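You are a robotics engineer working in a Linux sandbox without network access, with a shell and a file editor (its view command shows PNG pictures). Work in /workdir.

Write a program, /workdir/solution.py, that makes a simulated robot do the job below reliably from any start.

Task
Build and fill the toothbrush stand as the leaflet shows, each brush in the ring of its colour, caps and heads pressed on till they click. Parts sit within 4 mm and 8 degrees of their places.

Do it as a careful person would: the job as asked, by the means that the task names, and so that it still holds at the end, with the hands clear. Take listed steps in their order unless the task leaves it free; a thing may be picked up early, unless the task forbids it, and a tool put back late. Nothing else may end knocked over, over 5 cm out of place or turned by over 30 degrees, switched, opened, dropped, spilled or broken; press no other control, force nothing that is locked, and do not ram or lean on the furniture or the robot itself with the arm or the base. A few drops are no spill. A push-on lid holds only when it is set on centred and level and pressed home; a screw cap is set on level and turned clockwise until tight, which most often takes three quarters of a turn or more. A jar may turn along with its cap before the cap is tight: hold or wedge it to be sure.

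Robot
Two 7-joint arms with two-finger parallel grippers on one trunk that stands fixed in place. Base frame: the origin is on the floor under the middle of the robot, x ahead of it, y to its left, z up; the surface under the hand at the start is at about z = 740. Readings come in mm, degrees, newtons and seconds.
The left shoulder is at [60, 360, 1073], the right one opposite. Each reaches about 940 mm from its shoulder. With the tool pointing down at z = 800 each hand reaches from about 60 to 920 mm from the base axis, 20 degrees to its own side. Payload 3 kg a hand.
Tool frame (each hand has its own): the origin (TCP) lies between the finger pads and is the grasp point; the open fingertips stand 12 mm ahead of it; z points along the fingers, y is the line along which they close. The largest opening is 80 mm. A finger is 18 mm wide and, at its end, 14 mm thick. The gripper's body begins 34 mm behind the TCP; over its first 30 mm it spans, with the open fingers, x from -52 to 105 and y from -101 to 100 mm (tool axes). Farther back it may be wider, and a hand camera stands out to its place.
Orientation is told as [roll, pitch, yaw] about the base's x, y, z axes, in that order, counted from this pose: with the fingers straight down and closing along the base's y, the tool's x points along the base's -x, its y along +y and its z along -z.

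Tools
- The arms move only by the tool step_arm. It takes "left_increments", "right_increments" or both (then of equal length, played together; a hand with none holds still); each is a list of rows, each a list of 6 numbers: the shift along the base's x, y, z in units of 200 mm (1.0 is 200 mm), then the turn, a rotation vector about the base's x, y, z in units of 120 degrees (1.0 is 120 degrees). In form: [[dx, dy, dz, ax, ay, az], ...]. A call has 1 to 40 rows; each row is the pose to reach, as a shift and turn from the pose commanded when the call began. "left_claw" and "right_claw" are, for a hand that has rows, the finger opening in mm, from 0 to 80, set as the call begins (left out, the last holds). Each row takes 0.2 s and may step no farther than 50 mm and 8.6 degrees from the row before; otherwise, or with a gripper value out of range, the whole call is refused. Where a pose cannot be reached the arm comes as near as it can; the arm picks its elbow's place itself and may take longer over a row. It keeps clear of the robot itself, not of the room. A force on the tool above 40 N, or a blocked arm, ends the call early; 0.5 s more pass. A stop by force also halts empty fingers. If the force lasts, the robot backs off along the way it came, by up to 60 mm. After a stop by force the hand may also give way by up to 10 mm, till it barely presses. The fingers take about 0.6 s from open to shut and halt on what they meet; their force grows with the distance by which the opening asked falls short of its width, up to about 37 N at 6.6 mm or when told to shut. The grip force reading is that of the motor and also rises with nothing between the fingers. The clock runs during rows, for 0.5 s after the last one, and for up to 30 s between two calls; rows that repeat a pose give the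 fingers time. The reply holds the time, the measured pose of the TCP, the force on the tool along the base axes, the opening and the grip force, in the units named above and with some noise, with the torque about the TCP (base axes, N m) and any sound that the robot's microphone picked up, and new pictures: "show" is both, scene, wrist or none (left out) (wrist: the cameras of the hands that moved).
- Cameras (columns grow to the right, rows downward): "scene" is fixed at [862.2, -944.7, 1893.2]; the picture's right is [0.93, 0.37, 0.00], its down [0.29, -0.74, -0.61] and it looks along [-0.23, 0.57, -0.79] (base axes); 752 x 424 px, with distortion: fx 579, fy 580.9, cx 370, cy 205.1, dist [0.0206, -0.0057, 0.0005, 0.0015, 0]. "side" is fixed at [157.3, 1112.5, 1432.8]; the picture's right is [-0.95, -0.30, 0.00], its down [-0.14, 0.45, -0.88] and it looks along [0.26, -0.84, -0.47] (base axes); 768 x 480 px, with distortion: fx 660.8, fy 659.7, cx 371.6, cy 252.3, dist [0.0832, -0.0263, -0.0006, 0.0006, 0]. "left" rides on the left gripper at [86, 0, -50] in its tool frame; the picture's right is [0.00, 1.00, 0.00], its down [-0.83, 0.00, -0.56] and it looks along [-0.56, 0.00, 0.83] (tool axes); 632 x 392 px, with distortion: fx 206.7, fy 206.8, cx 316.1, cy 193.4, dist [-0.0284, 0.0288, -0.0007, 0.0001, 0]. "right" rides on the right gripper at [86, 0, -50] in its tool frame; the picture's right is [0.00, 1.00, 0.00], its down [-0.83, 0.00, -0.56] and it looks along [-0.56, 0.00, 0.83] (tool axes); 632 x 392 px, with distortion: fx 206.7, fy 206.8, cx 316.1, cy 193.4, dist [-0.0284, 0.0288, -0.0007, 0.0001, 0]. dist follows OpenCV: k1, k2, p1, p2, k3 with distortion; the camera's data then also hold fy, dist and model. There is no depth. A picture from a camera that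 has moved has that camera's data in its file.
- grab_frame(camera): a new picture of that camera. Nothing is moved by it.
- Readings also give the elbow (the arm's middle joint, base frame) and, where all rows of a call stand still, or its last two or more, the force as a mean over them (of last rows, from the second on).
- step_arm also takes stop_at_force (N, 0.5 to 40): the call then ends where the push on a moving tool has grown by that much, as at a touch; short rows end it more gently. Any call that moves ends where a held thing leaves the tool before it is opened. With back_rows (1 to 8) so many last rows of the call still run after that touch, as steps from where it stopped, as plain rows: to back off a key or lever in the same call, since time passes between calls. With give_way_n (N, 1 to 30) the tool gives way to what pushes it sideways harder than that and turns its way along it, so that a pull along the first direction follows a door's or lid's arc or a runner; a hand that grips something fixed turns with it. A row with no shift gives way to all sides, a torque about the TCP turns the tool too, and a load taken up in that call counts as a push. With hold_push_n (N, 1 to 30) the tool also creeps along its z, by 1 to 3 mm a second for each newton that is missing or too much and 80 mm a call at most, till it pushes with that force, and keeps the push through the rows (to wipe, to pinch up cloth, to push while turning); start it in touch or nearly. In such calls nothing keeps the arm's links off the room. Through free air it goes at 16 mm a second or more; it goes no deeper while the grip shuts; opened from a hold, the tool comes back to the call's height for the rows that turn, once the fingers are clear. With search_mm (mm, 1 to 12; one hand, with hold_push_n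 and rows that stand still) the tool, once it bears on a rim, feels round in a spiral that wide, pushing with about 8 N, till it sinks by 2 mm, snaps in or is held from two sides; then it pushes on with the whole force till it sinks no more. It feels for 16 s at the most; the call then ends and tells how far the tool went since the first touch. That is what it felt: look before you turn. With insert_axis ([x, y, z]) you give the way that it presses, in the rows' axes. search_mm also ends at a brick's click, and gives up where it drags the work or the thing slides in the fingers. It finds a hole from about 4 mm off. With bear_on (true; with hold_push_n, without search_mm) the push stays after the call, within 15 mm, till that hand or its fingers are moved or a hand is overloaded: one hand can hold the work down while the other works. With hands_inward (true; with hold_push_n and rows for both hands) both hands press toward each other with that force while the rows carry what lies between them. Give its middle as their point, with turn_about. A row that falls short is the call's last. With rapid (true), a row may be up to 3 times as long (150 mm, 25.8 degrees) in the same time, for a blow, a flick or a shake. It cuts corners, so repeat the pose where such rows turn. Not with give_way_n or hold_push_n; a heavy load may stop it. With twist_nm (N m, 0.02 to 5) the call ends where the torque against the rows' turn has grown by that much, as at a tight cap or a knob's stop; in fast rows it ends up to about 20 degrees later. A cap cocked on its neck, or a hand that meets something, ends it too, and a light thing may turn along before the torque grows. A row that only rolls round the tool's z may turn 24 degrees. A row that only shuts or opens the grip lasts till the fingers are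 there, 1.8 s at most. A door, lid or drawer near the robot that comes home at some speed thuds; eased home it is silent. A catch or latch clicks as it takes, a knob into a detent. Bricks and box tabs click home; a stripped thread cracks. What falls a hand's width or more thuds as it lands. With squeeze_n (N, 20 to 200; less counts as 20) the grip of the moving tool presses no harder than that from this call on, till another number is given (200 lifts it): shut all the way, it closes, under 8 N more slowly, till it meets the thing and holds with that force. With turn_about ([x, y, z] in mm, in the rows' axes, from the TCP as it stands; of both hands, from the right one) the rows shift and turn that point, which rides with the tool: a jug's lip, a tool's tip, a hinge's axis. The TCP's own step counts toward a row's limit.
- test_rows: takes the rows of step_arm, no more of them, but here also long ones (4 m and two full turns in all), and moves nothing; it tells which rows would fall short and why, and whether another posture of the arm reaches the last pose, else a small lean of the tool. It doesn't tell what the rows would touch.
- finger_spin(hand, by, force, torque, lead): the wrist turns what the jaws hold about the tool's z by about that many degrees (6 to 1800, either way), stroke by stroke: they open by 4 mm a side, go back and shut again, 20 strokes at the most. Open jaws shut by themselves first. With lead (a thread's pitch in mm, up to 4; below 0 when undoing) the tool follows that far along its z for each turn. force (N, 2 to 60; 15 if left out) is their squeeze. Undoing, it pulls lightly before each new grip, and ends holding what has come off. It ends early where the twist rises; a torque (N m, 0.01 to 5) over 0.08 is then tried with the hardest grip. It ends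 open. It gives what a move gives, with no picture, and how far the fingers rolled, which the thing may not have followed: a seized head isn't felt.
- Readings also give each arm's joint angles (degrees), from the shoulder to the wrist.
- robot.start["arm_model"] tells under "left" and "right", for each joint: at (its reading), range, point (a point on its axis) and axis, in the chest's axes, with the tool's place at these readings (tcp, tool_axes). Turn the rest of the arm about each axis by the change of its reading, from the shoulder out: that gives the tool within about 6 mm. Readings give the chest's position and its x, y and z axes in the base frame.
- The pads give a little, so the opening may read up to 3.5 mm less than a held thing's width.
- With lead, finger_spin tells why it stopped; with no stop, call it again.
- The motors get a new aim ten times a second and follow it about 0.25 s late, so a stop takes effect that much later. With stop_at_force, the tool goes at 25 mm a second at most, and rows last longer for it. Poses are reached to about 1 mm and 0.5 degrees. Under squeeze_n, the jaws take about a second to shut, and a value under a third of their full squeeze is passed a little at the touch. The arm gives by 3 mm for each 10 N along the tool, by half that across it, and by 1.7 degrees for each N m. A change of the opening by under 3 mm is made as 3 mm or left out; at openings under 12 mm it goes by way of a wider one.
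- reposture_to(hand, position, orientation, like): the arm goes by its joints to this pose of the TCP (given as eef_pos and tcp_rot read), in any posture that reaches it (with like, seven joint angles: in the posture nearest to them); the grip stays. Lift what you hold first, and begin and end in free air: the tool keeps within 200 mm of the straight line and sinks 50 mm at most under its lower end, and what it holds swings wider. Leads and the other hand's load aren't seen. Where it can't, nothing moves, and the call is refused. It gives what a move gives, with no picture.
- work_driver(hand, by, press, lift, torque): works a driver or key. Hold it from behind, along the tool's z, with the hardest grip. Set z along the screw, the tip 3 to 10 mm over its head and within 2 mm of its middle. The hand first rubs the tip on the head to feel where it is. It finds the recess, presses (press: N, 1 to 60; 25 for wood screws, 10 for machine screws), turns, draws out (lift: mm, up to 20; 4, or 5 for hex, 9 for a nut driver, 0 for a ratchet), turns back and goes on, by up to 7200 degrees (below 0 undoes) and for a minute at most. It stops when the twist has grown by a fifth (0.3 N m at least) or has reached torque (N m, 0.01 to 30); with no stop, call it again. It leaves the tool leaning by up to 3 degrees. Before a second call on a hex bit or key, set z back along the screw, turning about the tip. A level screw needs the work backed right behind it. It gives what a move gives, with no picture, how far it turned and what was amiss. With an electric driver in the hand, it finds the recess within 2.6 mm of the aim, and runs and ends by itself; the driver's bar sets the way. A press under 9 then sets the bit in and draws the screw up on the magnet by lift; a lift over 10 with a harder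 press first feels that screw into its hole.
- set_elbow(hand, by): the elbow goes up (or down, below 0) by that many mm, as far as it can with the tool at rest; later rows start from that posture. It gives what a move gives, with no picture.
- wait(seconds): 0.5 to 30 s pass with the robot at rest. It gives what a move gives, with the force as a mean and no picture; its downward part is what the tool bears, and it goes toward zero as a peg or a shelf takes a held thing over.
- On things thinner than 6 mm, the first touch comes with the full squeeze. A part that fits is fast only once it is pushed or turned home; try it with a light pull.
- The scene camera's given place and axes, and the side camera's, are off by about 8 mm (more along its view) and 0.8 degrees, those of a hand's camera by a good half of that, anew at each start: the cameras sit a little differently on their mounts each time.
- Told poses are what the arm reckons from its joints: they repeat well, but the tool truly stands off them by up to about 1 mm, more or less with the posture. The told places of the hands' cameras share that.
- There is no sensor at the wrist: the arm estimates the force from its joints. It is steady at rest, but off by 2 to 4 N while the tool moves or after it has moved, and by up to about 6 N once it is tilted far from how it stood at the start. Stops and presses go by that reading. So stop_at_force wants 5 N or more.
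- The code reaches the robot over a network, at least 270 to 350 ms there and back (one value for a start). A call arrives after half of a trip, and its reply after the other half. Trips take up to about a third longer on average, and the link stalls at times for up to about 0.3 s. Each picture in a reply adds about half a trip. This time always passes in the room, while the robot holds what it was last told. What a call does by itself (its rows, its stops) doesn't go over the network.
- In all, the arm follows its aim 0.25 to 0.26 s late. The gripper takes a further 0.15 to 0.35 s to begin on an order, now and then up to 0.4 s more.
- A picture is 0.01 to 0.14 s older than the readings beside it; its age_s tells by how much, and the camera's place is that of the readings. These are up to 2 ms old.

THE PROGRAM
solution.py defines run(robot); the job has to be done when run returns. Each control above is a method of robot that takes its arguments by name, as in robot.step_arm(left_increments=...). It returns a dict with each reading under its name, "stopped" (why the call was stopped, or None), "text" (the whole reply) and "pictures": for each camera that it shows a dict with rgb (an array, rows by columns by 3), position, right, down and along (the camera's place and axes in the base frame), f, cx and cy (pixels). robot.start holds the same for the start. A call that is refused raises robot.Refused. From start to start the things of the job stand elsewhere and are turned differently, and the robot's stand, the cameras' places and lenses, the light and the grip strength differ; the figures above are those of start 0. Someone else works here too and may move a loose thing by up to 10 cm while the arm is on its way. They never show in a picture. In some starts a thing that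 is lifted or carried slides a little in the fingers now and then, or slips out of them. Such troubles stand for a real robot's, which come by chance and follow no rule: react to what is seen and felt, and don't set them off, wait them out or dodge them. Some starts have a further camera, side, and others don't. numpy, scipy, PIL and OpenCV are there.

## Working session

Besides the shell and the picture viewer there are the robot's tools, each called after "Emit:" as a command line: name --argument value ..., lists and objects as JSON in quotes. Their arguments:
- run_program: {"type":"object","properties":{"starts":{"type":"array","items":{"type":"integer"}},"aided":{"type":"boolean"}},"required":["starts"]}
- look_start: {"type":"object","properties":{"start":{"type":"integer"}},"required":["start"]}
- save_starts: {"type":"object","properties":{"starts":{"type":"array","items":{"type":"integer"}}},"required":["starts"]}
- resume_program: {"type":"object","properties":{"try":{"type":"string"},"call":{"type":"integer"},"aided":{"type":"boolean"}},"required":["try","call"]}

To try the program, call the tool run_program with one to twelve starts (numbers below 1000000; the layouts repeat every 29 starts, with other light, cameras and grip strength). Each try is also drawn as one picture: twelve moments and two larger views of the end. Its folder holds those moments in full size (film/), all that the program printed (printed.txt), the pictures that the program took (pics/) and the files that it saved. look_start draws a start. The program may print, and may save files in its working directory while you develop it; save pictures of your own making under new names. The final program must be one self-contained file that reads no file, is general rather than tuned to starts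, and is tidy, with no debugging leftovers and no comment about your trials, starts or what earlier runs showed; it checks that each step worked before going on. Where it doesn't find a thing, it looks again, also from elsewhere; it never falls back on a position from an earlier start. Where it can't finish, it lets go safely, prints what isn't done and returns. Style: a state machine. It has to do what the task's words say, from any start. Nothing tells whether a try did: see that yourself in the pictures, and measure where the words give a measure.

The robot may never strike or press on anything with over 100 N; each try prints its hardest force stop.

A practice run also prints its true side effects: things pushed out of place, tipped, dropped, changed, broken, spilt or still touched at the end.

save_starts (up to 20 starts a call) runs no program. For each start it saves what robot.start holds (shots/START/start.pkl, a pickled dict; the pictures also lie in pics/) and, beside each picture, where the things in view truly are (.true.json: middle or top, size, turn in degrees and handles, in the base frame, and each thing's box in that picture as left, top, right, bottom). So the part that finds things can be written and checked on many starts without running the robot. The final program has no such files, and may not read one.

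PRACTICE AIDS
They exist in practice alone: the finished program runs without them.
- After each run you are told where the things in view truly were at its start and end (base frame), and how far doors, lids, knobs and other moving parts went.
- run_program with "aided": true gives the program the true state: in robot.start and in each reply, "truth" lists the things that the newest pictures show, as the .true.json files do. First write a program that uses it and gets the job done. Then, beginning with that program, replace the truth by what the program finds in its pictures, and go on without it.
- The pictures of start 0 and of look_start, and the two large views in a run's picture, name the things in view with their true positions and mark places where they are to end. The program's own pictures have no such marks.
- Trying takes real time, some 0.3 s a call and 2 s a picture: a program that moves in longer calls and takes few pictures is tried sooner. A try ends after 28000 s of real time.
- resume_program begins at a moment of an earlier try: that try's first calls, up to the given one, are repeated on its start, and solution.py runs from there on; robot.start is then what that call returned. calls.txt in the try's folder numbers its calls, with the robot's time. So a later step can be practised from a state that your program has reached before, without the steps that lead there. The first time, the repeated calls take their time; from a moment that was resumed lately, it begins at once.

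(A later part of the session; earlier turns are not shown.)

```bash
cd /workdir/w; cat p/30_search* p/40_arm*
```

```text
def template(thing):
    """Groups of points on a thing and round it, each with its paint, from the thing's place in plan."""
    if thing.kind == 'leaflet':
        sheet = Pose((0, 0, TABLE), thing.solids[0].pose.R)
        return [(PAINT['white'], sheet.apply(grid(spaced(-205, 205, 20), [0], [7]))),
                (PAINT['table'], grid(spaced(-205, 205, 20), [-8], [TABLE]))] \
            + [(PAINT['white'], sheet.apply(grid([side * 202], [0], [7, 15, 30, 60]))) for side in (-1, 1)] \
            + [(PAINT['table'], grid([side * 220, side * 226], [0, 4], [TABLE])) for side in (-1, 1)]
    spread = thing.radius + 14
    plan = grid(*[np.linspace(-spread, spread, 91)] * 2, [0])
    found = []
    for way in ((0, 0, 1), (0.6, 0, 1), (-0.6, 0, 1), (0, 0.6, 1), (0, -0.6, 1)):
        eye = thing.centre + 3000 * np.array(way)
        rays = unit(thing.centre + plan - eye)
        depth, paint, _, owner = cast([thing], eye, rays)
        keep = owner == 0
        if not found:
            gap = cv2.distanceTransform((~keep).reshape(91, 91).astype(np.uint8), cv2.DIST_L2, 3).ravel()
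            keep = keep | ((gap * spread / 45 > 5) & (gap * spread / 45 < 14))
        found.append(np.c_[eye + rays * depth[:, None] - thing.pose.p * (1, 1, 0), paint][keep])
    found = np.vstack(found)
    found = found[np.random.default_rng(0).permutation(len(found))]
    groups = [(paint, found[found[:, 3] == paint, :3]) for paint in range(len(PAINTS)) if paint not in VAGUE]
    return [(paint, points[:40]) for paint, points in groups if len(points) > 12]


class Plan:
    """The views' paints laid out on level planes over a part of the table, less the known things."""

    def __init__(self, views, low, high, step, border=0.0, known=()):
        self.views, self.step, self.border = views, step, int(border / step) + 2
        self.weights = [view.usable * (1 - view.explained(list(known))) for view in views]
        self.low = np.array(low, float)
        self.shape = (np.subtract(high, low) / step).astype(int) + 1
        self.layers = {}

    def layer(self, z, paint):
        if (z, paint) not in self.layers:
            corner = np.r_[self.low - self.border * self.step, z]
            size = tuple(self.shape[::-1] + 2 * self.border)
            total = np.full((*size[::-1], 2), (0.1, 0.4), np.float32)
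            for view, weight in zip(self.views, self.weights):
                local = view.camera.R.T @ np.c_[(0, self.step, 0), (self.step, 0, 0), corner - view.eye]
                mapping = np.vstack([view.focal[:, None] * local[:2] + view.centre[:, None] * local[2], local[2]])
                if z < view.eye[2] - 30:
                    total += cv2.warpPerspective(np.dstack([view.paints[paint] * weight, weight]), mapping, size,
                                                 flags=cv2.INTER_LINEAR | cv2.WARP_INVERSE_MAP)
            self.layers[z, paint] = total[..., 0] / total[..., 1]
        return self.layers[z, paint]

    def scores(self, groups, yaw):
        """For each cell, how well the template fits there when turned by yaw."""
        product = np.ones(self.shape, np.float32)
        for paint, points in groups:
            total = np.zeros(self.shape, np.float32)
            cells = np.round((points @ turn('z', yaw).T)[:, :2] / self.step).astype(int) + self.border
            for (i, j), z in zip(cells, np.round(points[:, 2] / 5) * 5):
                total += self.layer(z, paint)[i:i + self.shape[0], j:j + self.shape[1]]
            product *= total / len(points)
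        return product ** (1 / len(groups))


class Table:
    """The table as the views show it: its near right and far left corner, and where it is bare."""

    def __init__(self, views, known=()):
        plan = Plan(views, (100, -900), (1300, 900), 5.0, known=known)
        bare = (plan.layer(TABLE, PAINT['table']) > 0.5).astype(np.uint8)
        bare = cv2.morphologyEx(cv2.morphologyEx(bare, cv2.MORPH_OPEN, np.ones((9, 9))), cv2.MORPH_CLOSE, np.ones((7, 7)))
        self.step, self.corner = plan.step, plan.low - plan.border * plan.step
        self.low, self.high = (self.corner + end(np.argwhere(bare), 0) * self.step for end in (np.min, np.max))
        self.rooms = cv2.distanceTransform(bare, cv2.DIST_L2, 5) * self.step

    def room(self, points):
        """How far the table is bare round each point."""
        return sample(self.rooms, ((points[:, :2] - self.corner) / self.step)[:, ::-1])


def candidates(views, thing, known, low, high, step, yaws, count):
    """The likeliest poses in a part of the table, for a thing at its present height and lean."""
    groups = template(thing)
    plan = Plan(views, low, high, step, max(length(points[:, :2]).max() for _, points in groups), known)
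    best, best_yaw = np.zeros(plan.shape, np.float32), np.zeros(plan.shape)
    for yaw in yaws:
        score = plan.scores(groups, yaw)
        best_yaw[score > best] = yaw
        best = np.maximum(best, score)
    size = 2 * int(10 / step) + 1
    cells = np.argwhere(best >= cv2.dilate(best, np.ones((size, size), np.uint8)))
    cells = cells[np.argsort(-best[tuple(cells.T)])[:count]]
    return [Pose((*(plan.low + cell * step), thing.pose.p[2]), turn('z', best_yaw[tuple(cell)]) @ thing.pose.R)
            for cell in cells]


def coverage(views, thing, scene):
    """The share of a thing's visible surface that shows the right paint, for its worst main paint."""
    paints, values = [], []
    for view in views:
        things = [thing] + [other for other in scene + view.load if other is not thing]
        ball = grid(*[np.linspace(-1, 1, 41)] * 2) * thing.radius
        points = thing.centre + ball @ view.camera.R[:, :2].T
        points = points[view.shows(points)]
        if len(points):
            _, paint, _, owner = cast(things, view.eye, unit(points - view.eye))
            column, row = np.round(view.project(points[owner == 0])).astype(int).T
            paints.append(paint[owner == 0])
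            values.append(view.paints[paints[-1], row, column] > 0.25)
    paints, values = np.concatenate(paints + [[]]), np.concatenate(values + [[]])
    main = [paint for paint in np.unique(paints) if (paints == paint).mean() > 0.15 and paint not in VAGUE]
    return min([values[paints == paint].mean() for paint in main], default=0.0)


def is_gone(view, thing, scene):
    """Whether a view has a near and open sight of a thing's place and does not show it there."""
    top = thing.pose.apply([(0, 0, thing.skeleton[:, 2].max())])
    if length(top[0] - view.eye) > 350 or view.shows(thing.points).mean() < 0.9:
        return False
    return cast(scene, view.eye, unit(top - view.eye))[3][0] == scene.index(thing) and coverage([view], thing, scene) < 0.1


def belief(views, thing, scene):
    """From 0 to 1, how well the views bear out that the thing is where its pose says."""
    return quality(views, thing, scene)[0] * min(1.0, coverage(views, thing, scene) / 0.7)


def search(views, thing, scene, low, high, step=4.0, yaws=None, count=6, freedom=STANDING):
    """Looks for a thing between the corners low and high. Gives the best belief and its pose."""
    start, results = thing.pose, [(0.0, thing.pose)]
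    others = [other for other in scene if other is not thing]
    if yaws is None:
        is_round = all(solid.is_round for solid in thing.solids) and (start.lean < 20 or start.lean > 160)
        yaws = [0] if is_round else spaced(0, 360, min(12.0, np.degrees(7 / thing.radius)))
    for pose in candidates(views, thing, others, low, high, step, yaws, count):
        thing.pose = pose
        if all(other.distance(thing.centre[None])[0] > 2 for other in others):
            adjust(views, {thing: freedom}, others, (7, 4, 3, 2))
            results.append((belief(views, thing, others), thing.pose))
    thing.pose = start
    return max(results, key=lambda result: result[0])


def rest_poses(part):
    """The ways in which a part can come to rest, on the table and at the height of the base's top."""
    turns = {'shelf': [], 'board': [turn('y', 90), turn('x', 90)], 'handle': [turn('y', 90)], 'head': [turn('y', 90)]}
    for axes in [np.eye(3)] + turns.get(part.kind, [turn('y', 90), turn('y', 180)]):
        for height in (0, 18):
            yield Pose((0, 0, TABLE + height - (part.skeleton @ axes[2]).min()), axes)


def locate(views, part, scene, low, high, hints):
    """Looks for a part that may stand or lie anyhow, first at the poses hinted. Gives the belief and its pose."""
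    trial, others, results = copy.copy(part), [thing for thing in scene if thing is not part], []
    for trial.pose in hints:
        adjust(views, {trial: ASKEW}, others)
        results.append((belief(views, trial, others), trial.pose))
    for trial.pose in rest_poses(part):
        results.append(search(views, trial, others, low, high, count=4, freedom=TUMBLED))
    return max(results, key=lambda result: result[0])


def orient(views, part, scene):
    """Settles which end of a located part is which, how it is spun round its axis and what bears it."""
    def evidence(pose, freedom=None):
        part.pose = pose
        if freedom:
            adjust(views, {part: freedom}, scene, (3, 2, 1.5))
        matched = np.concatenate([Edges(view, part, scene).matched() for view in views])
        return matched.sum() - 0.5 * (~matched).sum() + 4 * part.pose.R[2, 2], part.pose

    def likeliest(poses, freedom=None):
        return max((evidence(pose, freedom) for pose in poses), key=lambda result: result[0])[1]

    end_for_end = Pose((0, 0, part.skeleton[:, 2].max()), turn('y', 180))
    pose = likeliest([part.pose, part.pose * end_for_end], ASKEW)
    if part.kind in ('handle', 'head'):
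        pose = likeliest([pose * Pose(R=turn('z', spin)) for spin in range(0, 360, 8)])
    part.pose = pose
    adjust(views, {part: (1, 1, 1, 2, 2, 6)}, scene, (3, 2, 1.5), frame=pose)
    if part.points[:, 2].min() < TABLE + 2:
        part.pose = part.pose.raised(TABLE - part.points[:, 2].min())
        part.height = TABLE if part.pose.lean < 5 else None
        part.level()


def as_one(group):
    """One rigid thing made of things that stand together, in the frame of the first."""
    anchor = group[0].pose.inverse()
    return Thing(group[0].kind, group[0].pose,
                 solids=[solid.moved(anchor * member.pose) for member in group for solid in member.solids])


def search_group(views, group, scene, low, high):
    """Looks for things that stand together. Gives the belief and the first one's pose."""
    whole = as_one(group)
    whole.pose = Pose(whole.pose.p)
    yaws = spaced(-135, -45, 1.2) if whole.kind == 'leaflet' else None
    return search(views, whole, [thing for thing in scene if thing not in group], low, high, yaws=yaws)


def expected_groups():
    """The things of the job, in the groups in which they are laid out."""
    def at(kind, x=0, y=0, z=0, colour='white'):
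        return Thing(kind, upright(x, y, TABLE + z), colour)

    places = (-75, -25, 25, 75)
    groups = [[at('base')], [at('rest'), at('shelf', z=17)], [at('holder'), at('board', -30, 0, 5), at('board', 30, 0, 5)],
              [at('leaflet')], [at('rack')] + [at(kind, x, y, 6, 'unknown') for kind, y in (('handle', 20), ('head', -29))
                                               for x in places]]
    groups += [[at(kind)] for kind in ('cup', 'cup', 'dispenser', 'timer', 'cap', 'cap')]
    for group in groups:
        for thing in group:
            thing.group = group
    return groups


def assign_colours(views, things, scene):
    """Gives four handles, or four heads, the four colours in the way that the views show best."""
    votes = np.zeros((len(things), len(COLOURS)))
    for view, (index, thing) in itertools.product(views, enumerate(things)):
        band = next(solid for solid in thing.solids if solid.paint == PAINT[thing.colour])
        points = thing.pose.apply(grid([-4, 0, 4], [-4, 0, 4], np.linspace(band.z0, band.z1, 9)))
        points = points[view.shows(points)]
        if len(points):
            _, paint, _, owner = cast(scene, view.eye, unit(points - view.eye))
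            pixels = view.project(points[(owner == scene.index(thing)) & (paint == band.paint)])
            column, row = np.round(pixels).astype(int).T
            votes[index] += [view.paints[PAINT[colour], row, column].sum() for colour in COLOURS]
    shares = votes / (votes.sum(1, keepdims=True) + 1)
    order = max(itertools.permutations(range(len(COLOURS))), key=lambda o: shares[np.arange(len(o)), o].sum())
    for thing, index in zip(things, order):
        thing.colour, thing.solids = COLOURS[index], model(thing.kind, COLOURS[index])


# --------------------------------------------------------------------------------- arms

FINGERS_DOWN = np.diag([-1.0, 1.0, -1.0])
FINGER_TIP, FINGER_HALF_WIDTH = 12.4, 9.0
CAMERA_PLACE, CAMERA_WAY = np.array([86.0, 0.0, -50.0]), np.array([-0.56, 0.0, 0.83])
UPPER_ARM, FOREARM, FOREARM_BEND, WRIST_OFFSET, WRIST_BACK = 326.6, 392.8, 12.1, 88.0, 207.0
MOST_SLANT = 64
Posture = collections.namedtuple('Posture', 'spare inner twist bend roll heading')


class Slipped(Exception):
    """The held part has left the fingers."""


class Blocked(Exception):
    """The arm did not get where it was sent."""


def stance(yaw, tilt=0.0, skew=0.0):
    """The tool's axes: heading yaw, tilted about its closing line (camera up) and skewed across it."""
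    return turn('z', yaw) @ turn('y', tilt) @ turn('x', skew) @ FINGERS_DOWN


def heading(tool):
    return np.degrees(np.arctan2(-tool.R[0, 1], tool.R[1, 1]))


@functools.cache
def hand_body():
    return Thing('hand', Pose(), solids=[
        box(-50, -34, 23, 101, 'grey'), box(-100, -50, 31, 101, 'grey'), box(-82, -46, 11, 16, 'dark', -41),
        box(-12, 12, 12, 12, 'dark', 97, z=-67, R=turn('y', -34)), box(-30, 30, 6, 6, 'dark', 58, z=-84, R=turn('y', 67)),
        box(-113, -100, 45, 45, 'grey'), rod(-310, -113, 90, 90, 'grey')])


@functools.cache
def hand_fingers(opening):
    half = opening / 2
    return Thing('fingers', Pose(), solids=[solid for side in (-1, 1) for solid in (
        box(-7, FINGER_TIP, FINGER_HALF_WIDTH, 7, 'dark', y=side * (half + 7)),
        box(-10, 10, FINGER_HALF_WIDTH, 3.6, 'grey', y=side * (half + 16.7), z=-14.5, R=turn('x', side * 34)),
        box(-34, -22, 10, 7.5, 'grey', y=side * (half + 18.7)))])


def hand_gaps(tool, opening, things):
    """How far the hand's body and its fingers stay from the things and the table."""
    gaps = []
    for piece in (hand_body(), hand_fingers(round(opening))):
        piece.pose = tool
        gaps.append(min(piece.clearance(things), piece.points[:, 2].min() - TABLE))
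    return gaps


class Arm:
    def __init__(self, robot, name):
        self.robot, self.name, self.side = robot, name, 1 if name == 'left' else -1
        joints = robot.start['arm_model'][name]
        chest = Pose(robot.start['chest position'], np.transpose(robot.start['chest axes']))
        self.shoulder = chest.apply(joints['point'][1])
        self.roll_range = sorted(np.multiply(joints['range'][6], -np.sign(joints['axis'][0][2])))
        self.lens, self.part, self.in_hand, self.held_width, self.heard_click = Lens(), None, None, 0.0, False
        self.read(robot.start)
        self.aim = self.pose

    def read(self, reply):
        angles = reply[f'{self.name}_tcp_rot']
        self.pose = Pose(reply[f'{self.name}_eef_pos'], turn('xyz', angles) @ FINGERS_DOWN)
        self.opening, self.stopped = reply[f'{self.name}_width'], reply.get('stopped')
        self.joints = reply[f'{self.name}_joint angles']
        self.heard_click |= 'snap' in str(reply.get('heard'))
        if self.part:
            self.part.pose = self.pose * self.in_hand

    def hold(self, part):
        self.part, self.in_hand, self.held_width = part, self.pose.inverse() * part.pose, self.opening
        self.heard_click = False

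    def posture(self, tool):
        """How the arm holds a pose with its elbow up: the reach to spare, the wrist's distance from the
        shoulder in plan, the three wrist joints' angles, and the tool's heading counted on from the last."""
        along = tool.R[:, 2]
        flange = tool.p - WRIST_BACK * along - self.shoulder
        forearm = flange
        for _ in range(3):
            crank = forearm - (forearm @ along) * along
            crank /= math.hypot(*crank) + 1e-9
            x, y, z = flange - WRIST_OFFSET * crank
            span, bearing = math.hypot(x, y, z), math.atan2(y, x)
            closing = min(1.0, (span ** 2 + FOREARM ** 2 - UPPER_ARM ** 2) / (2 * span * FOREARM))
            pitch = math.acos(closing) - math.asin(z / span) + math.radians(FOREARM_BEND)
            forearm = np.array([math.cos(pitch) * math.cos(bearing), math.cos(pitch) * math.sin(bearing), -math.sin(pitch)])
        sideways = np.array([-math.sin(bearing), math.cos(bearing), 0])
        twist, bend = np.degrees(np.arccos(np.clip([np.linalg.det([crank, along, sideways]), forearm @ along], -1, 1)))
        middle = sum(self.roll_range) / 2
        roll = wrap(math.degrees(math.atan2(*-(crank @ tool.R)[1::-1])) - middle) + middle
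        counted = math.degrees(bearing) + roll
        return Posture(UPPER_ARM + FOREARM - span, math.hypot(x, y), twist, bend, roll, counted + wrap(heading(tool) - counted))

    def strain(self, tool):
        """A cost for how near a pose, and the way up from it, come to the arm's limits."""
        low, high = self.posture(tool), self.posture(tool.raised(120))
        spare = min(low.spare, high.spare)
        roll_spare = min(low.roll - self.roll_range[0], self.roll_range[1] - low.roll)
        if spare < 5 or roll_spare < 9 or low.inner < 130 or low.twist > 125 or low.bend < 10:
            return np.inf
        return max(0, 45 - spare) / 12 + max(0, 25 - roll_spare) / 10 + max(0, 235 - low.inner) / 30 \
            + max(0, low.twist - 70) / 20 + max(0, 25 - low.bend) / 8 + max(0, 145 - tool.lean) / 10

    def between(self, start, goal, step, angle):
        """Poses from start to goal, turning the way that the last joint allows."""
        swing = self.posture(goal).heading - self.posture(start).heading
        if abs(wrap(swing)) < 8:
            swing = wrap(swing)
        rest = to_vector(turn('z', -swing) @ goal.R @ start.R.T)
        count = max(1, int(np.ceil(max(length(goal.p - start.p) / step, np.hypot(swing, length(rest)) / angle))))
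        return [Pose(start.p + share * (goal.p - start.p), turn('z', share * swing) @ from_vector(share * rest) @ start.R)
                for share in np.arange(1, count + 1) / count]

    def through(self, goals, step, angle):
        return [self.between(start, goal, step, angle) for start, goal in zip([self.pose] + goals, goals)]

    def rows(self, poses):
        """Poses as rows of step_arm; the turns are counted on beyond half a circle."""
        rows, last = [], np.zeros(3)
        for pose in poses:
            vector = to_vector(pose.R @ self.pose.R.T)
            last = min((vector, vector - 360 * unit(vector)), key=lambda option: length(option - last))
            rows.append([*map(float, (pose.p - self.pose.p) / 200), *map(float, last / 120)])
        return rows

    def can_follow(self, goals):
        """Asks the robot whether the tool can go through these poses in turn."""
        poses = sum(self.through(goals, 400, 60), [])
        try:
            reply = self.robot.test_rows(**{f'{self.name}_increments': self.rows(poses)})
        except self.robot.Refused:
            return True
        return not any('fall short' in key and value for key, value in reply.items())

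    def call(self, poses, look=False, claw=None, **options):
        """One call of step_arm. Gives its reply, with a View under 'view' if asked to look."""
        if claw is not None:
            options[f'{self.name}_claw'] = float(claw)
        reply = dict(self.robot.step_arm(**{f'{self.name}_increments': self.rows(poses)}, **options,
                                         show='wrist' if look else 'none'))
        self.read(reply)
        self.aim = self.pose if self.stopped else poses[-1]
        if self.part and (self.opening < 0.5 * self.held_width or 'left the tool' in (self.stopped or '')):
            self.part = None
            raise Slipped
        if look:
            reply['view'] = View(reply['pictures'][self.name], self.pose, self.opening, self.lens, self.part)
        return reply

    def move(self, *goals, step=None, look=False, claw=None):
        """Goes through free air by way of these poses. Gives a View from the last if asked."""
        legs = self.through(list(goals), step or (32 if self.part else 46), 7.8)
        poses = [pose for leg in legs for pose in leg + leg[-1:]][:None if look else -1]
        while poses:
            turned = np.cumsum([length(to_vector(b.R @ a.R.T)) for a, b in zip([self.pose] + poses, poses)])
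            count = min(40, int((turned < 170).sum()))
            reply = self.call(poses[:count], look and count >= len(poses), claw)
            if self.stopped or length(self.pose.p - self.aim.p) > 12:
                self.aim = self.pose
                raise Blocked
            poses = self.between(self.pose, poses[count], 46, 7.8) + poses[count + 1:] if poses[count:] else []
            claw = None
        return reply.get('view')

    def feel(self, goal, force, step):
        """Goes towards a pose in short steps and stops at a touch."""
        while True:
            poses = self.between(self.pose, goal, step, 2.0)
            self.call(poses[:40], stop_at_force=force)
            if self.stopped or len(poses) <= 40 or length(self.pose.p - self.aim.p) > 4:
                return

    def unload(self):
        """Takes back whatever push is left after a touch."""
        if length(self.aim.p - self.pose.p) > 1.0:
            self.call([self.pose.shifted(self.pose.p - self.aim.p)])
            self.aim = self.pose

    def grip(self, opening, look=False):
        if opening > self.opening:
            self.part = None
        return self.call([self.pose] * 2, look, opening).get('view')

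    def raise_elbow(self):
        """Brings the elbow back up if it has swung out to the side."""
        if abs(self.joints[2]) > 40:
            self.read(self.robot.set_elbow(hand=self.name, by=300))
            self.aim = self.pose

    def look(self):
        return self.call([self.pose], look=True)['view']

    def route(self, goal, things, opening=None):
        """Up, across and down to a pose: as low as keeps the hand and its load clear of the things."""
        others = [thing for thing in things if thing is not self.part]
        opening, best = max(self.opening, opening or 0), (-np.inf, None)
        for pull, height in itertools.product((0, 120), np.arange(min(self.pose.p[2], goal.p[2]), 1130, 20)):
            start, end = (pose.raised(max(0, height - pose.p[2])) for pose in (self.pose, goal))
            way = [start] + [pose.shifted((-pull, 0, 0)) for pose in (start, end) if pull] + [end]
            least = np.inf
            for tool in (tool for a, b in zip(way, way[1:]) for tool in [a] + self.between(a, b, 25, 12)):
                least = min(least, *hand_gaps(tool, opening, others), self.load_gap(tool, others))
                if least < best[0]:
                    break
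            if least > best[0]:
                best = least, way + [goal]
            if least > 20:
                break
        way = [self.pose] + best[1]
        return [b for a, b in zip(way, way[1:]) if b is goal or length(b.p - a.p) + length(to_vector(b.R @ a.R.T)) > 1]

    def load_gap(self, tool, things):
        if not self.part:
            return np.inf
        pose, self.part.pose = self.part.pose, tool * self.in_hand
        gap = min(self.part.clearance(things), self.part.points[:, 2].min() - TABLE)
        self.part.pose = pose
        return gap

    @property
    def home(self):
        return Pose((360, self.side * 680, 1090), stance(self.side * 20))

    def viewpoints(self, point, distance, things):
        """Free poses from which the camera has a point in the middle of its picture, the easiest first."""
        found = []
        for yaw, tilt in itertools.product(range(-180, 180, 20), (20, 5, -12)):
            axes = stance(yaw, tilt)
            tool = Pose(point - axes @ (CAMERA_PLACE + distance * CAMERA_WAY), axes)
            cost = self.strain(tool) + abs(tilt - 20) / 30
            if cost < 4 and min(*hand_gaps(tool, 80, things), self.load_gap(tool, things)) > 20:
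                found.append((cost + abs(self.posture(tool).heading - self.posture(self.pose).heading) / 300, tool))
        return [tool for _, tool in sorted(found, key=lambda entry: entry[0])]
```

```bash
cd /workdir/w; cat p/50_plan*; sed -n 1,14p p/20_vision.py
```

```text
# ----------------------------------------------------------------------------- planning

Handling = collections.namedtuple('Handling', 'tip widths entry symmetry clicks holds lean')
Grip = collections.namedtuple('Grip', 'pose width cost')
End = collections.namedtuple('End', 'pose spin cost')
ANY_WAY = range(-180, 180, 10)
SIDEWAYS = [yaw for yaw in ANY_WAY if 40 <= abs(yaw) <= 140]
# tip: the fingertips' height on the part; widths: the part's width for each heading of the tool on it;
# entry: how far over its seat it first meets its counterpart; symmetry: turns that look alike;
# holds: where along it it is taken when it lies; lean: how slantwise it may be let go and still stand.
HANDLING = {
    'board': Handling(40, {0: 44, 180: 44, 90: 10, -90: 10}, 10, (0, 180), False, (32, 45), 3),
    'shelf': Handling(0, {0: 44, 180: 44}, 20, (0,), False, (), 0),
    'cap': Handling(3, dict.fromkeys(ANY_WAY, 20), 10, ANY_WAY, True, (7, 10), 27),
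    'handle': Handling(86, dict.fromkeys(SIDEWAYS, 26), 68, (0,), False, (50, 65), 3),
    'head': Handling(24, dict.fromkeys(SIDEWAYS, 12), 16, (0,), True, (12, 28, 38), 5),
    'timer': Handling(50, dict.fromkeys(ANY_WAY, 24), 10, ANY_WAY, False, (60,), 5),
    'dispenser': Handling(76, dict.fromkeys(ANY_WAY, 31), 10, ANY_WAY, False, (45, 65), 5),
    'cup': Handling(50, dict.fromkeys(ANY_WAY, 47), 9, ANY_WAY, False, (40, 55), 10)}
TILTS = range(-28, 50, 7)
TOPPLED = 30
FAR_REACH = 785
STOPOVER_COST, MOST_COST = 6, 40


class Transfer:
    """One way to take a part somewhere: the arm, its grip and the end, which is either
    the part's seat, turned by spin, or (with no spin) a spot on the table."""

    def __init__(self, arm, part, grip, end, cost):
        self.arm, self.part, self.grip, self.end, self.cost = arm, part, grip, end, cost
        self.opening = grip.width + (12 if part.kind in ('handle', 'shelf') else 20)

    @property
    def to_seat(self):
        return self.end.spin is not None


def finger_drop(axes):
    """How far the fingers' lowest corner lies under the TCP."""
    return (FINGER_TIP, FINGER_HALF_WIDTH) @ np.abs(axes[2, [2, 0]])


def standing_grips(part):
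    """The tool's possible poses on a part that stands. The shelf may also be taken off its middle or askew."""
    handling, grips, is_shelf = HANDLING[part.kind], [], part.kind == 'shelf'
    tip = max(handling.tip, TABLE + 2.8 - part.pose.p[2])
    skews = (0, -7, 7, -13, 13) if is_shelf and part.pose.p[2] > TABLE + 10 else (0,)
    offsets = (0, -30, 30, -75, 75) if is_shelf else (0,)
    for (yaw, width), tilt, skew, offset in itertools.product(handling.widths.items(), TILTS, skews, offsets):
        axes = stance(yaw, tilt, skew)
        cost = abs(tilt) / 7 + max(0, -tilt) / 20 + (12 + abs(skew) / 2 if skew else 0) + abs(offset) / 12
        if part.kind == 'board' and width < 44:
            cost += 5
        if part.kind in ('handle', 'head'):
            cost += abs(yaw - 90) / 200 if yaw > 0 else 1.2
        grips.append(Grip(Pose((offset, 0, tip + finger_drop(axes)), axes), width, cost))
    return grips


def fallen_grips(part, hinge):
    """The tool's possible poses on a fallen part, with the fingers closing along hinge."""
    handling, grips = HANDLING[part.kind], []
    across = hinge @ part.pose.R
    width = handling.widths[90] if abs(across[0]) > abs(across[1]) else max(handling.widths.values())
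    yaw = np.degrees(np.arctan2(-hinge[0], hinge[1]))
    for flip, tilt, height in itertools.product((0, 180), range(-33, 50, 3), handling.holds):
        axes, point = stance(yaw + flip, tilt), part.pose.apply((0, 0, height))
        back = max(0, TABLE + 2.8 + finger_drop(axes) - point[2]) / -axes[2, 2]
        grips.append(Grip(part.pose.inverse() * Pose(point - back * axes[:, 2], axes), width, max(0, back - 10)))
    return grips


def seat_ends(seat, kind):
    return [End(seat * Pose(R=turn('z', spin)), spin, 0) for spin in HANDLING[kind].symmetry]


def crowding(tool, opening, things):
    """A cost for how near the hand comes to other things."""
    body, fingers = hand_gaps(tool, opening, things)
    return np.inf if body < 3 or fingers < 1.5 else max(0, 16 - body) / 4 + max(0, 7 - fingers) / 2


def transfers(arms, part, grips, ends, scene):
    """The ways to take a part to one of the ends, the best first."""
    others, queue, known = [thing for thing in scene if thing is not part], [], {}

    def remembered(function, subject, tool, *more):
        key = (subject, *np.round(tool.p), *np.round(tool.R.ravel(), 2) + 0.0)
        if key not in known:
            known[key] = function(tool, *more)
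        return known[key]

    for arm, grip in itertools.product(arms, grips):
        pick = part.pose * grip.pose
        cost, start = grip.cost + arm.strain(pick) + max(0, -arm.side * pick.p[1]) / 300, arm.posture(pick).heading
        for end in ends if cost < MOST_COST else ():
            place = end.pose * grip.pose
            if place.R[2, 2] < -np.cos(np.radians(MOST_SLANT)):
                strain, swing = remembered(lambda tool: (arm.strain(tool), arm.posture(tool).heading), arm, place)
                total = cost + end.cost + strain + abs(swing - start) / 400 + abs(swing) / 900
                if total < MOST_COST:
                    queue.append((total, len(queue), False, Transfer(arm, part, grip, end, total)))
    heapq.heapify(queue)
    while queue:
        _, number, checked, way = heapq.heappop(queue)
        if checked:
            yield way
            continue
        for tool in (part.pose * way.grip.pose, way.end.pose * way.grip.pose):
            if way.cost < MOST_COST:
                way.cost += remembered(crowding, way.opening, tool, way.opening, others)
        if way.cost < MOST_COST:
            heapq.heappush(queue, (way.cost, number, True, way))


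def best(*streams, count):
    """The cheapest transfers out of several ordered streams."""
    return list(itertools.islice(heapq.merge(*streams, key=lambda way: way.cost), count))


def free_spots(part, arms, scene, table):
    """Places on bare table with room round them, the handiest first."""
    others = [thing for thing in scene if thing is not part]
    places = grid(*(np.arange(low, high, 30) for low, high in zip(table.low, table.high)), [TABLE])
    room = np.min([table.room(places)] + [thing.distance(places + UP * z) for thing in others for z in (5, 50)], 0)
    reach = np.array([length((places - arm.shoulder)[:, :2]) for arm in arms])
    cost = np.maximum(0, 120 - room) / 15 + np.maximum(0, reach.max(0) - 680) / 25 \
        + np.maximum(0, 380 - reach.min(0)) / 25 + length((places - part.pose.p)[:, :2]) / 250
    chosen = []
    for index in np.argsort(cost):
        if room[index] > 50 and len(chosen) < 12 and all(length(places[index] - other) > 70 for other in chosen):
            chosen.append(places[index])
    return chosen


def spot_ends(part, place, scene, table, axes=np.eye(3), hover=7.0):
    """Ends at a place on the table for a part with these axes, turned each way that leaves it room.
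    They hover a little, as the fingers may touch down first."""
    ends, trial = [], copy.copy(part)
    for yaw in range(-180, 180, 30):
        trial.pose = Pose(place, turn('z', yaw) @ axes)
        trial.pose = trial.pose.raised(TABLE + hover - trial.points[:, 2].min())
        if table.room(trial.points).min() > 10 and trial.clearance([t for t in scene if t is not part]) > 20:
            ends.append(End(trial.pose, None, 0))
    return ends


def stopovers(arms, part, seat, scene, table):
    """Ways to stand a part on the table so that it can be taken on to its seat from there."""
    found, others = [], [thing for thing in scene if thing is not part]
    is_round = len(HANDLING[part.kind].symmetry) > 2
    for place in free_spots(part, arms, scene, table):
        ends, parked = spot_ends(part, place, scene, table), copy.copy(part)
        for group in [ends] if is_round and ends else [[end] for end in ends]:
            parked.pose = upright(*place, group[0].pose.yaw)
            for onward in best(transfers(arms, parked, standing_grips(parked), seat_ends(seat, part.kind), others), count=1):
                for way in best(transfers(arms, part, standing_grips(part), group, scene), count=2):
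                    way.cost += onward.cost + STOPOVER_COST
                    found.append(way)
        if len(found) >= 10:
            break
    return found


def rightings(arms, part, scene, table):
    """Ways to stand a fallen part up on the table. One that is upside down is first laid on its side."""
    lean, slack = part.pose.lean, HANDLING[part.kind].lean
    if lean > 180 - TOPPLED:
        hinges = [turn('z', yaw) @ part.pose.R[:, 0] for yaw in (90, 0)]
        turns = [(hinge, angle, 0) for hinge in hinges for angle in (-90, 90)]
    else:
        hinge = unit(np.cross(part.pose.R[:, 2], UP))
        turns = [(hinge, lean - share * slack, 3 * share) for share in (0, 0.6, 1)]
    streams, places = [], free_spots(part, arms, scene, table)[:5]
    for hinge, angle, cost in turns:
        ends = [end._replace(cost=cost + rank / 3) for rank, place in enumerate(places)
                for end in spot_ends(part, place, scene, table, from_vector(hinge * angle) @ part.pose.R, 0)]
        streams.append(transfers(arms, part, fallen_grips(part, hinge), ends, scene))
    return best(*streams, count=200)


def drawings(arms, base, scene):
    """Ways to draw the base a little towards the nearer arm by a knob, if its shelf would be out of reach."""
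    gap = min(((arm.shoulder - base.pose.apply((0, 40, 0))) * (1, 1, 0) for arm in arms), key=length)
    if length(gap) < FAR_REACH:
        return []
    moved, ends = copy.copy(base), []
    for angle in (0, -20, 20, -40, 40):
        moved.pose = base.pose.shifted(turn('z', angle) @ unit(gap) * 40)
        if moved.clearance([thing for thing in scene if thing is not base]) > 8:
            ends.append(End(moved.pose, None, abs(angle) / 8))
    grips = [Grip(Pose((x, -36, 20.5 + finger_drop(stance(yaw, tilt))), stance(yaw, tilt)), 45, abs(tilt) / 3)
             for x, yaw, tilt in itertools.product((-96, 96), ANY_WAY, (0, -7, 7))]
    return best(transfers(arms, base, grips, ends, scene), count=20)


def ways_to_seat(arms, parts, seat, scene, table):
    """Transfers that bring one of the parts to the seat, or at least a step nearer to it."""
    standing = [part for part in parts if part.pose.lean < TOPPLED]
    ways = best(*(transfers(arms, part, standing_grips(part), seat_ends(seat, part.kind), scene) for part in standing),
                count=30)
    if not ways or ways[0].cost > 10:
        ways += [way for part in standing for way in stopovers(arms, part, seat, scene, table)]
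    return ways or [way for part in parts if part not in standing for way in rightings(arms, part, scene, table)]


# ------------------------------------------------------------------------------- vision

FINGER_OUTLINE = (((0, 14.5), 9.5, (0, 14.5), -7), ((7, 16), -6, (11, 26.5), -22), ((11, 26.5), -22, (11, 26.5), -36))


def sample(image, pixels):
    """The image's values at pixels of any shape (..., 2)."""
    flat = pixels.reshape(-1, 2).astype(np.float32)
    rows = np.resize(flat, (len(flat) // 4096 + 1, 4096, 2)) if len(flat) > 4096 else flat[None]
    values = cv2.remap(image, rows, None, cv2.INTER_LINEAR)
    return values.reshape(-1, *image.shape[2:])[:len(flat)].reshape(*pixels.shape[:-1], *image.shape[2:])
```

```bash
cd /workdir/w; sed -n 1,300p p/60_job.py
```

```text
# ---------------------------------------------------------------------------------- job

Step = collections.namedtuple('Step', 'kind colour place')
# The leaflet's steps in their order, each with the place of the part's foot on the base.
STEPS = ([Step('board', 'white', (x, 40, 8)) for x in (-122, 122)] + [Step('shelf', 'white', (0, 40, 66))]
         + [Step('cap', 'white', (x, 40, 76)) for x in (-122, 122)]
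         + [Step(kind, colour, (x, 40, z)) for kind, z in (('handle', 8), ('head', 120)) for colour, x in RINGS.items()]
         + [Step('timer', 'white', (28, -36, 8)), Step('dispenser', 'white', (-28, -36, 8))]
         + [Step('cup', 'white', (x, -36, 18)) for x in (-96, 96)])
RESTS_ON = {'shelf': 'board', 'cap': 'board', 'handle': 'shelf', 'head': 'handle'}
# Rounds of places to look over the table from: x, y, heading and tilt for the left hand.
OUTLOOKS = (((470, 480, 0, 20), (560, 340, 60, 15), (620, 330, 0, 5), (560, 220, -70, 15), (400, 130, 0, 20)),
            ((420, 560, -40, 15), (660, 480, -30, 0), (640, 100, 20, 0), (380, 60, 50, 20)))
OUTLOOK_HEIGHT = 1090
# Beliefs from which a thing counts as found, and as worth a nearer look.
SURE, LEAD = 0.45, 0.25
MOST_TRIES, MOST_MISSES = 14, 4


class GiveUp(Exception):
    """The present step cannot be done."""


class Job:
    """The state machine: each state is a method that gives the next state."""

    def __init__(self, robot):
        self.robot = robot
        self.arms = [Arm(robot, name) for name in ('left', 'right')]
        self.unseen = expected_groups()
        self.base = self.unseen[0][0]
        self.scene, self.walls, self.table, self.views = [], [], None, []
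        self.placed, self.clicked, self.lost, self.doubted, self.setbacks = {}, set(), [], [], []
        self.arm, self.step, self.way, self.part = self.arms[0], None, None, None
        self.rounds = self.tries = self.misses = self.slides = self.inspections = 0
        self.calibrated = self.giving_up = False

    def run(self):
        state = self.survey
        while state:
            try:
                state = state()
            except Slipped:
                state = self.slipped
            except (Blocked, self.robot.Refused):
                state = self.back_off
            except GiveUp:
                state = self.give_up

    # ------------------------------------------------------------------- moving

    @property
    def obstacles(self):
        return self.scene + self.walls

    def count_try(self):
        self.tries += 1
        if self.tries > MOST_TRIES:
            raise GiveUp

    def go(self, goal, look=False, claw=None):
        return self.arm.move(*self.arm.route(goal, self.obstacles, claw), look=look, claw=claw)

    def use(self, arm):
        """Changes to that arm, after taking the other out of its way."""
        if arm is not self.arm:
            self.go(self.arm.home)
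            self.arm = arm

    # ------------------------------------------------------------------ looking

    def look_over_table(self):
        """Views of the whole table, from both hands."""
        views, outlooks = [], OUTLOOKS[self.rounds % len(OUTLOOKS)]
        self.rounds += 1
        for arm in self.arms:
            arm.move(arm.pose.raised(max(0, OUTLOOK_HEIGHT - arm.pose.p[2])), claw=None if arm.part else 80)
        self.arms[1].move(self.arms[1].home)
        for arm in self.arms:
            for x, y, yaw, tilt in outlooks:
                with contextlib.suppress(Blocked):
                    views.append(arm.move(Pose((x, arm.side * y, OUTLOOK_HEIGHT), stance(arm.side * yaw, tilt)), look=True))
            arm.move(arm.home)
        return views

    def look_round(self, point, distance, count):
        """Views of a point from headings well apart."""
        arm, views = self.arm, []
        arm.raise_elbow()
        for _ in range(count):
            tools = [tool for tool in arm.viewpoints(point, distance, self.obstacles)
                     if all(abs(wrap(heading(tool) - heading(view.tool))) > 65 for view in views)]
            for tool in tools[:8]:
                if arm.can_follow(arm.route(tool, self.obstacles, 80)):
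                    views.append(self.go(tool, look=True, claw=None if arm.part else 80))
                    break
        return views

    def look_at(self, thing, distance, count):
        """Views of a thing from the hand that is better placed for it."""
        if not self.arm.part:
            self.use(min(self.arms, key=lambda arm: length(thing.centre - arm.shoulder) - 80 * (arm is self.arm)))
        return self.look_round(thing.centre, distance, count)

    def calibrate(self, groups):
        wholes = [as_one(group) for group in groups]
        adjust(self.views, dict.fromkeys(wholes, STANDING), wholes, (7, 5, 4, 3, 2, 1.5), calibrate=True)
        for group, whole in zip(groups, wholes):
            group[0].carry_to(whole.pose)

    def track(self, views, thing, freedom=None, reaches=(5, 3, 2, 1.5)):
        """Refits a thing that should be near its known pose, and tells whether it may be there."""
        start = thing.pose
        if freedom is None:
            freedom = ASKEW if thing.height is None else CLOSE_UP
            thing.level()
        adjust(views, {thing: freedom}, self.scene, reaches)
        share, count = quality(views, thing, self.scene)
        if share < 0.4 or count < 12:
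            thing.pose = start
        return share >= 0.4 or count < 12

    def track_stand(self):
        """Refits the base and what the present part goes on to. Tells whether the base is still there."""
        for anchor in (thing for thing in self.base.group if thing.kind in ('base', 'shelf')):
            start = anchor.pose
            if quality(self.views, anchor, self.scene)[1] < 80:
                continue
            if self.track(self.views, anchor, STAND) or self.track(self.views, anchor, STANDING, (20, 12, 8, 5, 3, 2)):
                pose, anchor.pose = anchor.pose, start
                for thing in self.base.group:
                    if thing is anchor or thing.height > anchor.height:
                        thing.pose = pose * start.inverse() * thing.pose
            elif anchor is self.base:
                self.lost.append(anchor)
                return False
        for guide in self.guides():
            if guide.kind != 'shelf' and quality(self.views, guide, self.scene)[1] > 20:
                self.track(self.views, guide, GUIDED)
        return True

    def notice_moves(self):
        """Counts as lost, once each, the loose parts that the last view should show and does not."""
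        for thing in self.scene:
            if thing.kind in HANDLING and len(thing.group) == 1 and thing not in (self.part, *self.lost, *self.doubted):
                if is_gone(self.views[-1], thing, self.scene):
                    self.lost.append(thing)
                    self.doubted.append(thing)

    def admit(self, group):
        """Takes a group of things that has been seen for the first time into the scene."""
        self.unseen.remove(group)
        self.scene += [thing for thing in group if thing not in self.scene]
        for kind in ('handle', 'head') if group[0].kind == 'rack' else ():
            assign_colours(self.views, [thing for thing in group if thing.kind == kind], self.scene)

    def seek(self, reach, least):
        """Looks in the views for the first lost thing, that far round its last place. Tells whether
        the belief in it is at least that high."""
        thing = self.lost[0]
        group, is_part = thing.group, thing.kind in HANDLING

        def window(middle):
            return np.clip([middle[:2] - reach, middle[:2] + reach], self.table.low - 30, self.table.high + 30)

        if len(group) > 1 and group is not self.base.group or not is_part:
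            share, pose = search_group(self.views, group, self.scene, *window(group[0].pose.p))
            if share > least:
                group[0].carry_to(pose)
            if not is_part or belief(self.views, thing, self.scene) > least:
                return share > least
        hints = [thing.pose]
        if thing in self.spare_parts():
            hints += [self.seat().raised(height) for height in (0, 5, HANDLING[thing.kind].entry)]
        share, pose = locate(self.views, thing, self.scene, *window(thing.pose.p), hints)
        if share > least:
            thing.join([])
            thing.pose, thing.height = pose, None
        return share > least

    # -------------------------------------------------------- the present step

    def spare_parts(self):
        """The parts that the present step could use."""
        return [thing for thing in self.scene if self.step and (thing.kind, thing.colour) == self.step[:2]
                and thing not in self.placed.values()]

    def guides(self):
        """The placed parts that the present part goes on to."""
        kind, _, (x, _, _) = self.step
        return [part for step, part in self.placed.items() if step.kind == RESTS_ON.get(kind)
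                and ('shelf' in (kind, step.kind) or step.place[0] == x)]

    def seat(self):
        """The pose in which the present step's part is to end."""
        seat, guides = self.base.pose * Pose(self.step.place), self.guides()
        if not guides:
            return seat
        if self.step.kind == 'handle':
            points = guides[0].pose.apply([(self.step.place[0], 0, 10)])
        else:
            points = np.array([guide.pose.apply((0, 0, guide.solids[-1 if guide.kind == 'board' else -2].z1))
                               for guide in guides])
        yaw = seat.yaw
        if len(points) == 2:
            yaw += wrap(np.degrees(np.arctan2(*(points[1] - points[0])[1::-1])) - yaw, 180)
        rise = np.mean([guide.pose.p[2] - guide.height for guide in guides])
        return upright(*points.mean(0)[:2], TABLE + self.step.place[2] + rise, yaw)

    def in_seat(self, part, height=0.0):
        """Whether a part stands in the present step's seat, or no more than height over it."""
        error, symmetry = self.seat().inverse() * part.pose, HANDLING[part.kind].symmetry
        turned = 0 if symmetry is ANY_WAY else min(abs(wrap(error.yaw - spin)) for spin in symmetry)
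        return length(error.p - np.clip(error.p[2], 0, height) * UP) < 3.2 and error.lean < 6 and turned < 6.5

    def target(self):
        end = self.way.end
        return self.seat() * Pose(R=turn('z', end.spin)) if self.way.to_seat else end.pose

    @property
    def entry(self):
        return HANDLING[self.part.kind].entry if self.way.to_seat else 0

    @property
    def clicks(self):
        return HANDLING[self.part.kind].clicks and self.way.to_seat

    def tool_for(self, height):
        """The tool's pose that has the held part at this height over its target."""
        return self.target().raised(height) * self.arm.in_hand.inverse()

    def height(self):
        return self.part.pose.p[2] - self.target().p[2]

    def headroom(self, tool):
        """How far the tool has to rise for the fingers to be over the part."""
        return self.part.points[:, 2].max() - tool.p[2] + finger_drop(tool.R) + 2

    # ------------------------------------------------- states: finding the things

    def survey(self):
        self.views += self.look_over_table()
        return self.identify

    def identify(self):
        """Finds the things in the survey's views: first large ones, which calibrate the cameras."""
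        self.table = Table(self.views)
        low, high = self.table.low + 20, self.table.high - 20
        self.walls = [Thing('wall', upright(high[0] + 80, 0, TABLE), solids=[box(0, 700, 50, 900, 'grey')])]
        if self.base not in self.scene:
            for group in self.unseen[:3]:
                group[0].carry_to(search_group(self.views, group, self.scene, low, high)[1])
            self.calibrate(self.unseen[:3])
        for group in list(self.unseen):
            share, pose = search_group(self.views, group, self.scene, low, high)
            group[0].carry_to(pose)
            if share > SURE:
                self.admit(group)
        self.table = Table(self.views, self.scene)
        if self.unseen and self.rounds < len(OUTLOOKS):
            return self.survey
        if self.base not in self.scene:
            raise GiveUp
        return self.refine

    def refine(self):
        """Calibrates both cameras on near views of the base."""
        for arm in self.arms[::-1]:
            self.use(arm)
            self.views += self.look_round(self.base.pose.p, 230, 4)
        self.calibrate([thing.group for thing in self.scene if thing is thing.group[0] and thing.kind != 'leaflet'])
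        self.calibrated = True
        self.lost = [group[0] for group in self.unseen if group[0].kind != 'leaflet']
        self.scene += [member for thing in self.lost for member in thing.group]
        return self.draw_near

    def draw_near(self):
        """Slides the base nearer if it lies at the very end of the arms' reach."""
        for way in drawings(self.arms, self.base, self.obstacles):
            arm, tool = way.arm, self.base.pose * way.grip.pose
            self.use(arm)
            if arm.can_follow(arm.route(tool.raised(50), self.obstacles) + [tool, way.end.pose * way.grip.pose]):
                if self.track([self.go(tool.raised(50), True, way.opening)], self.base, STAND):
                    arm.feel(self.base.pose * way.grip.pose, 10, 3.0)
                    arm.grip(0)
                    if abs(arm.opening - way.grip.width) < 5:
                        arm.feel(arm.pose.shifted((way.end.pose.p - self.base.pose.p) * (1, 1, 0)), 20, 2.5)
                    arm.grip(way.opening)
                    arm.move(arm.pose.raised(60))
                self.lost.insert(0, self.base)
                break
        return self.next_step

    def find(self):
        """Looks for a lost thing round the place where it was last thought to be."""
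        self.count_try()
        self.views = self.look_at(self.lost[0], 320, 3)
        if self.lost[0].kind in HANDLING:
```

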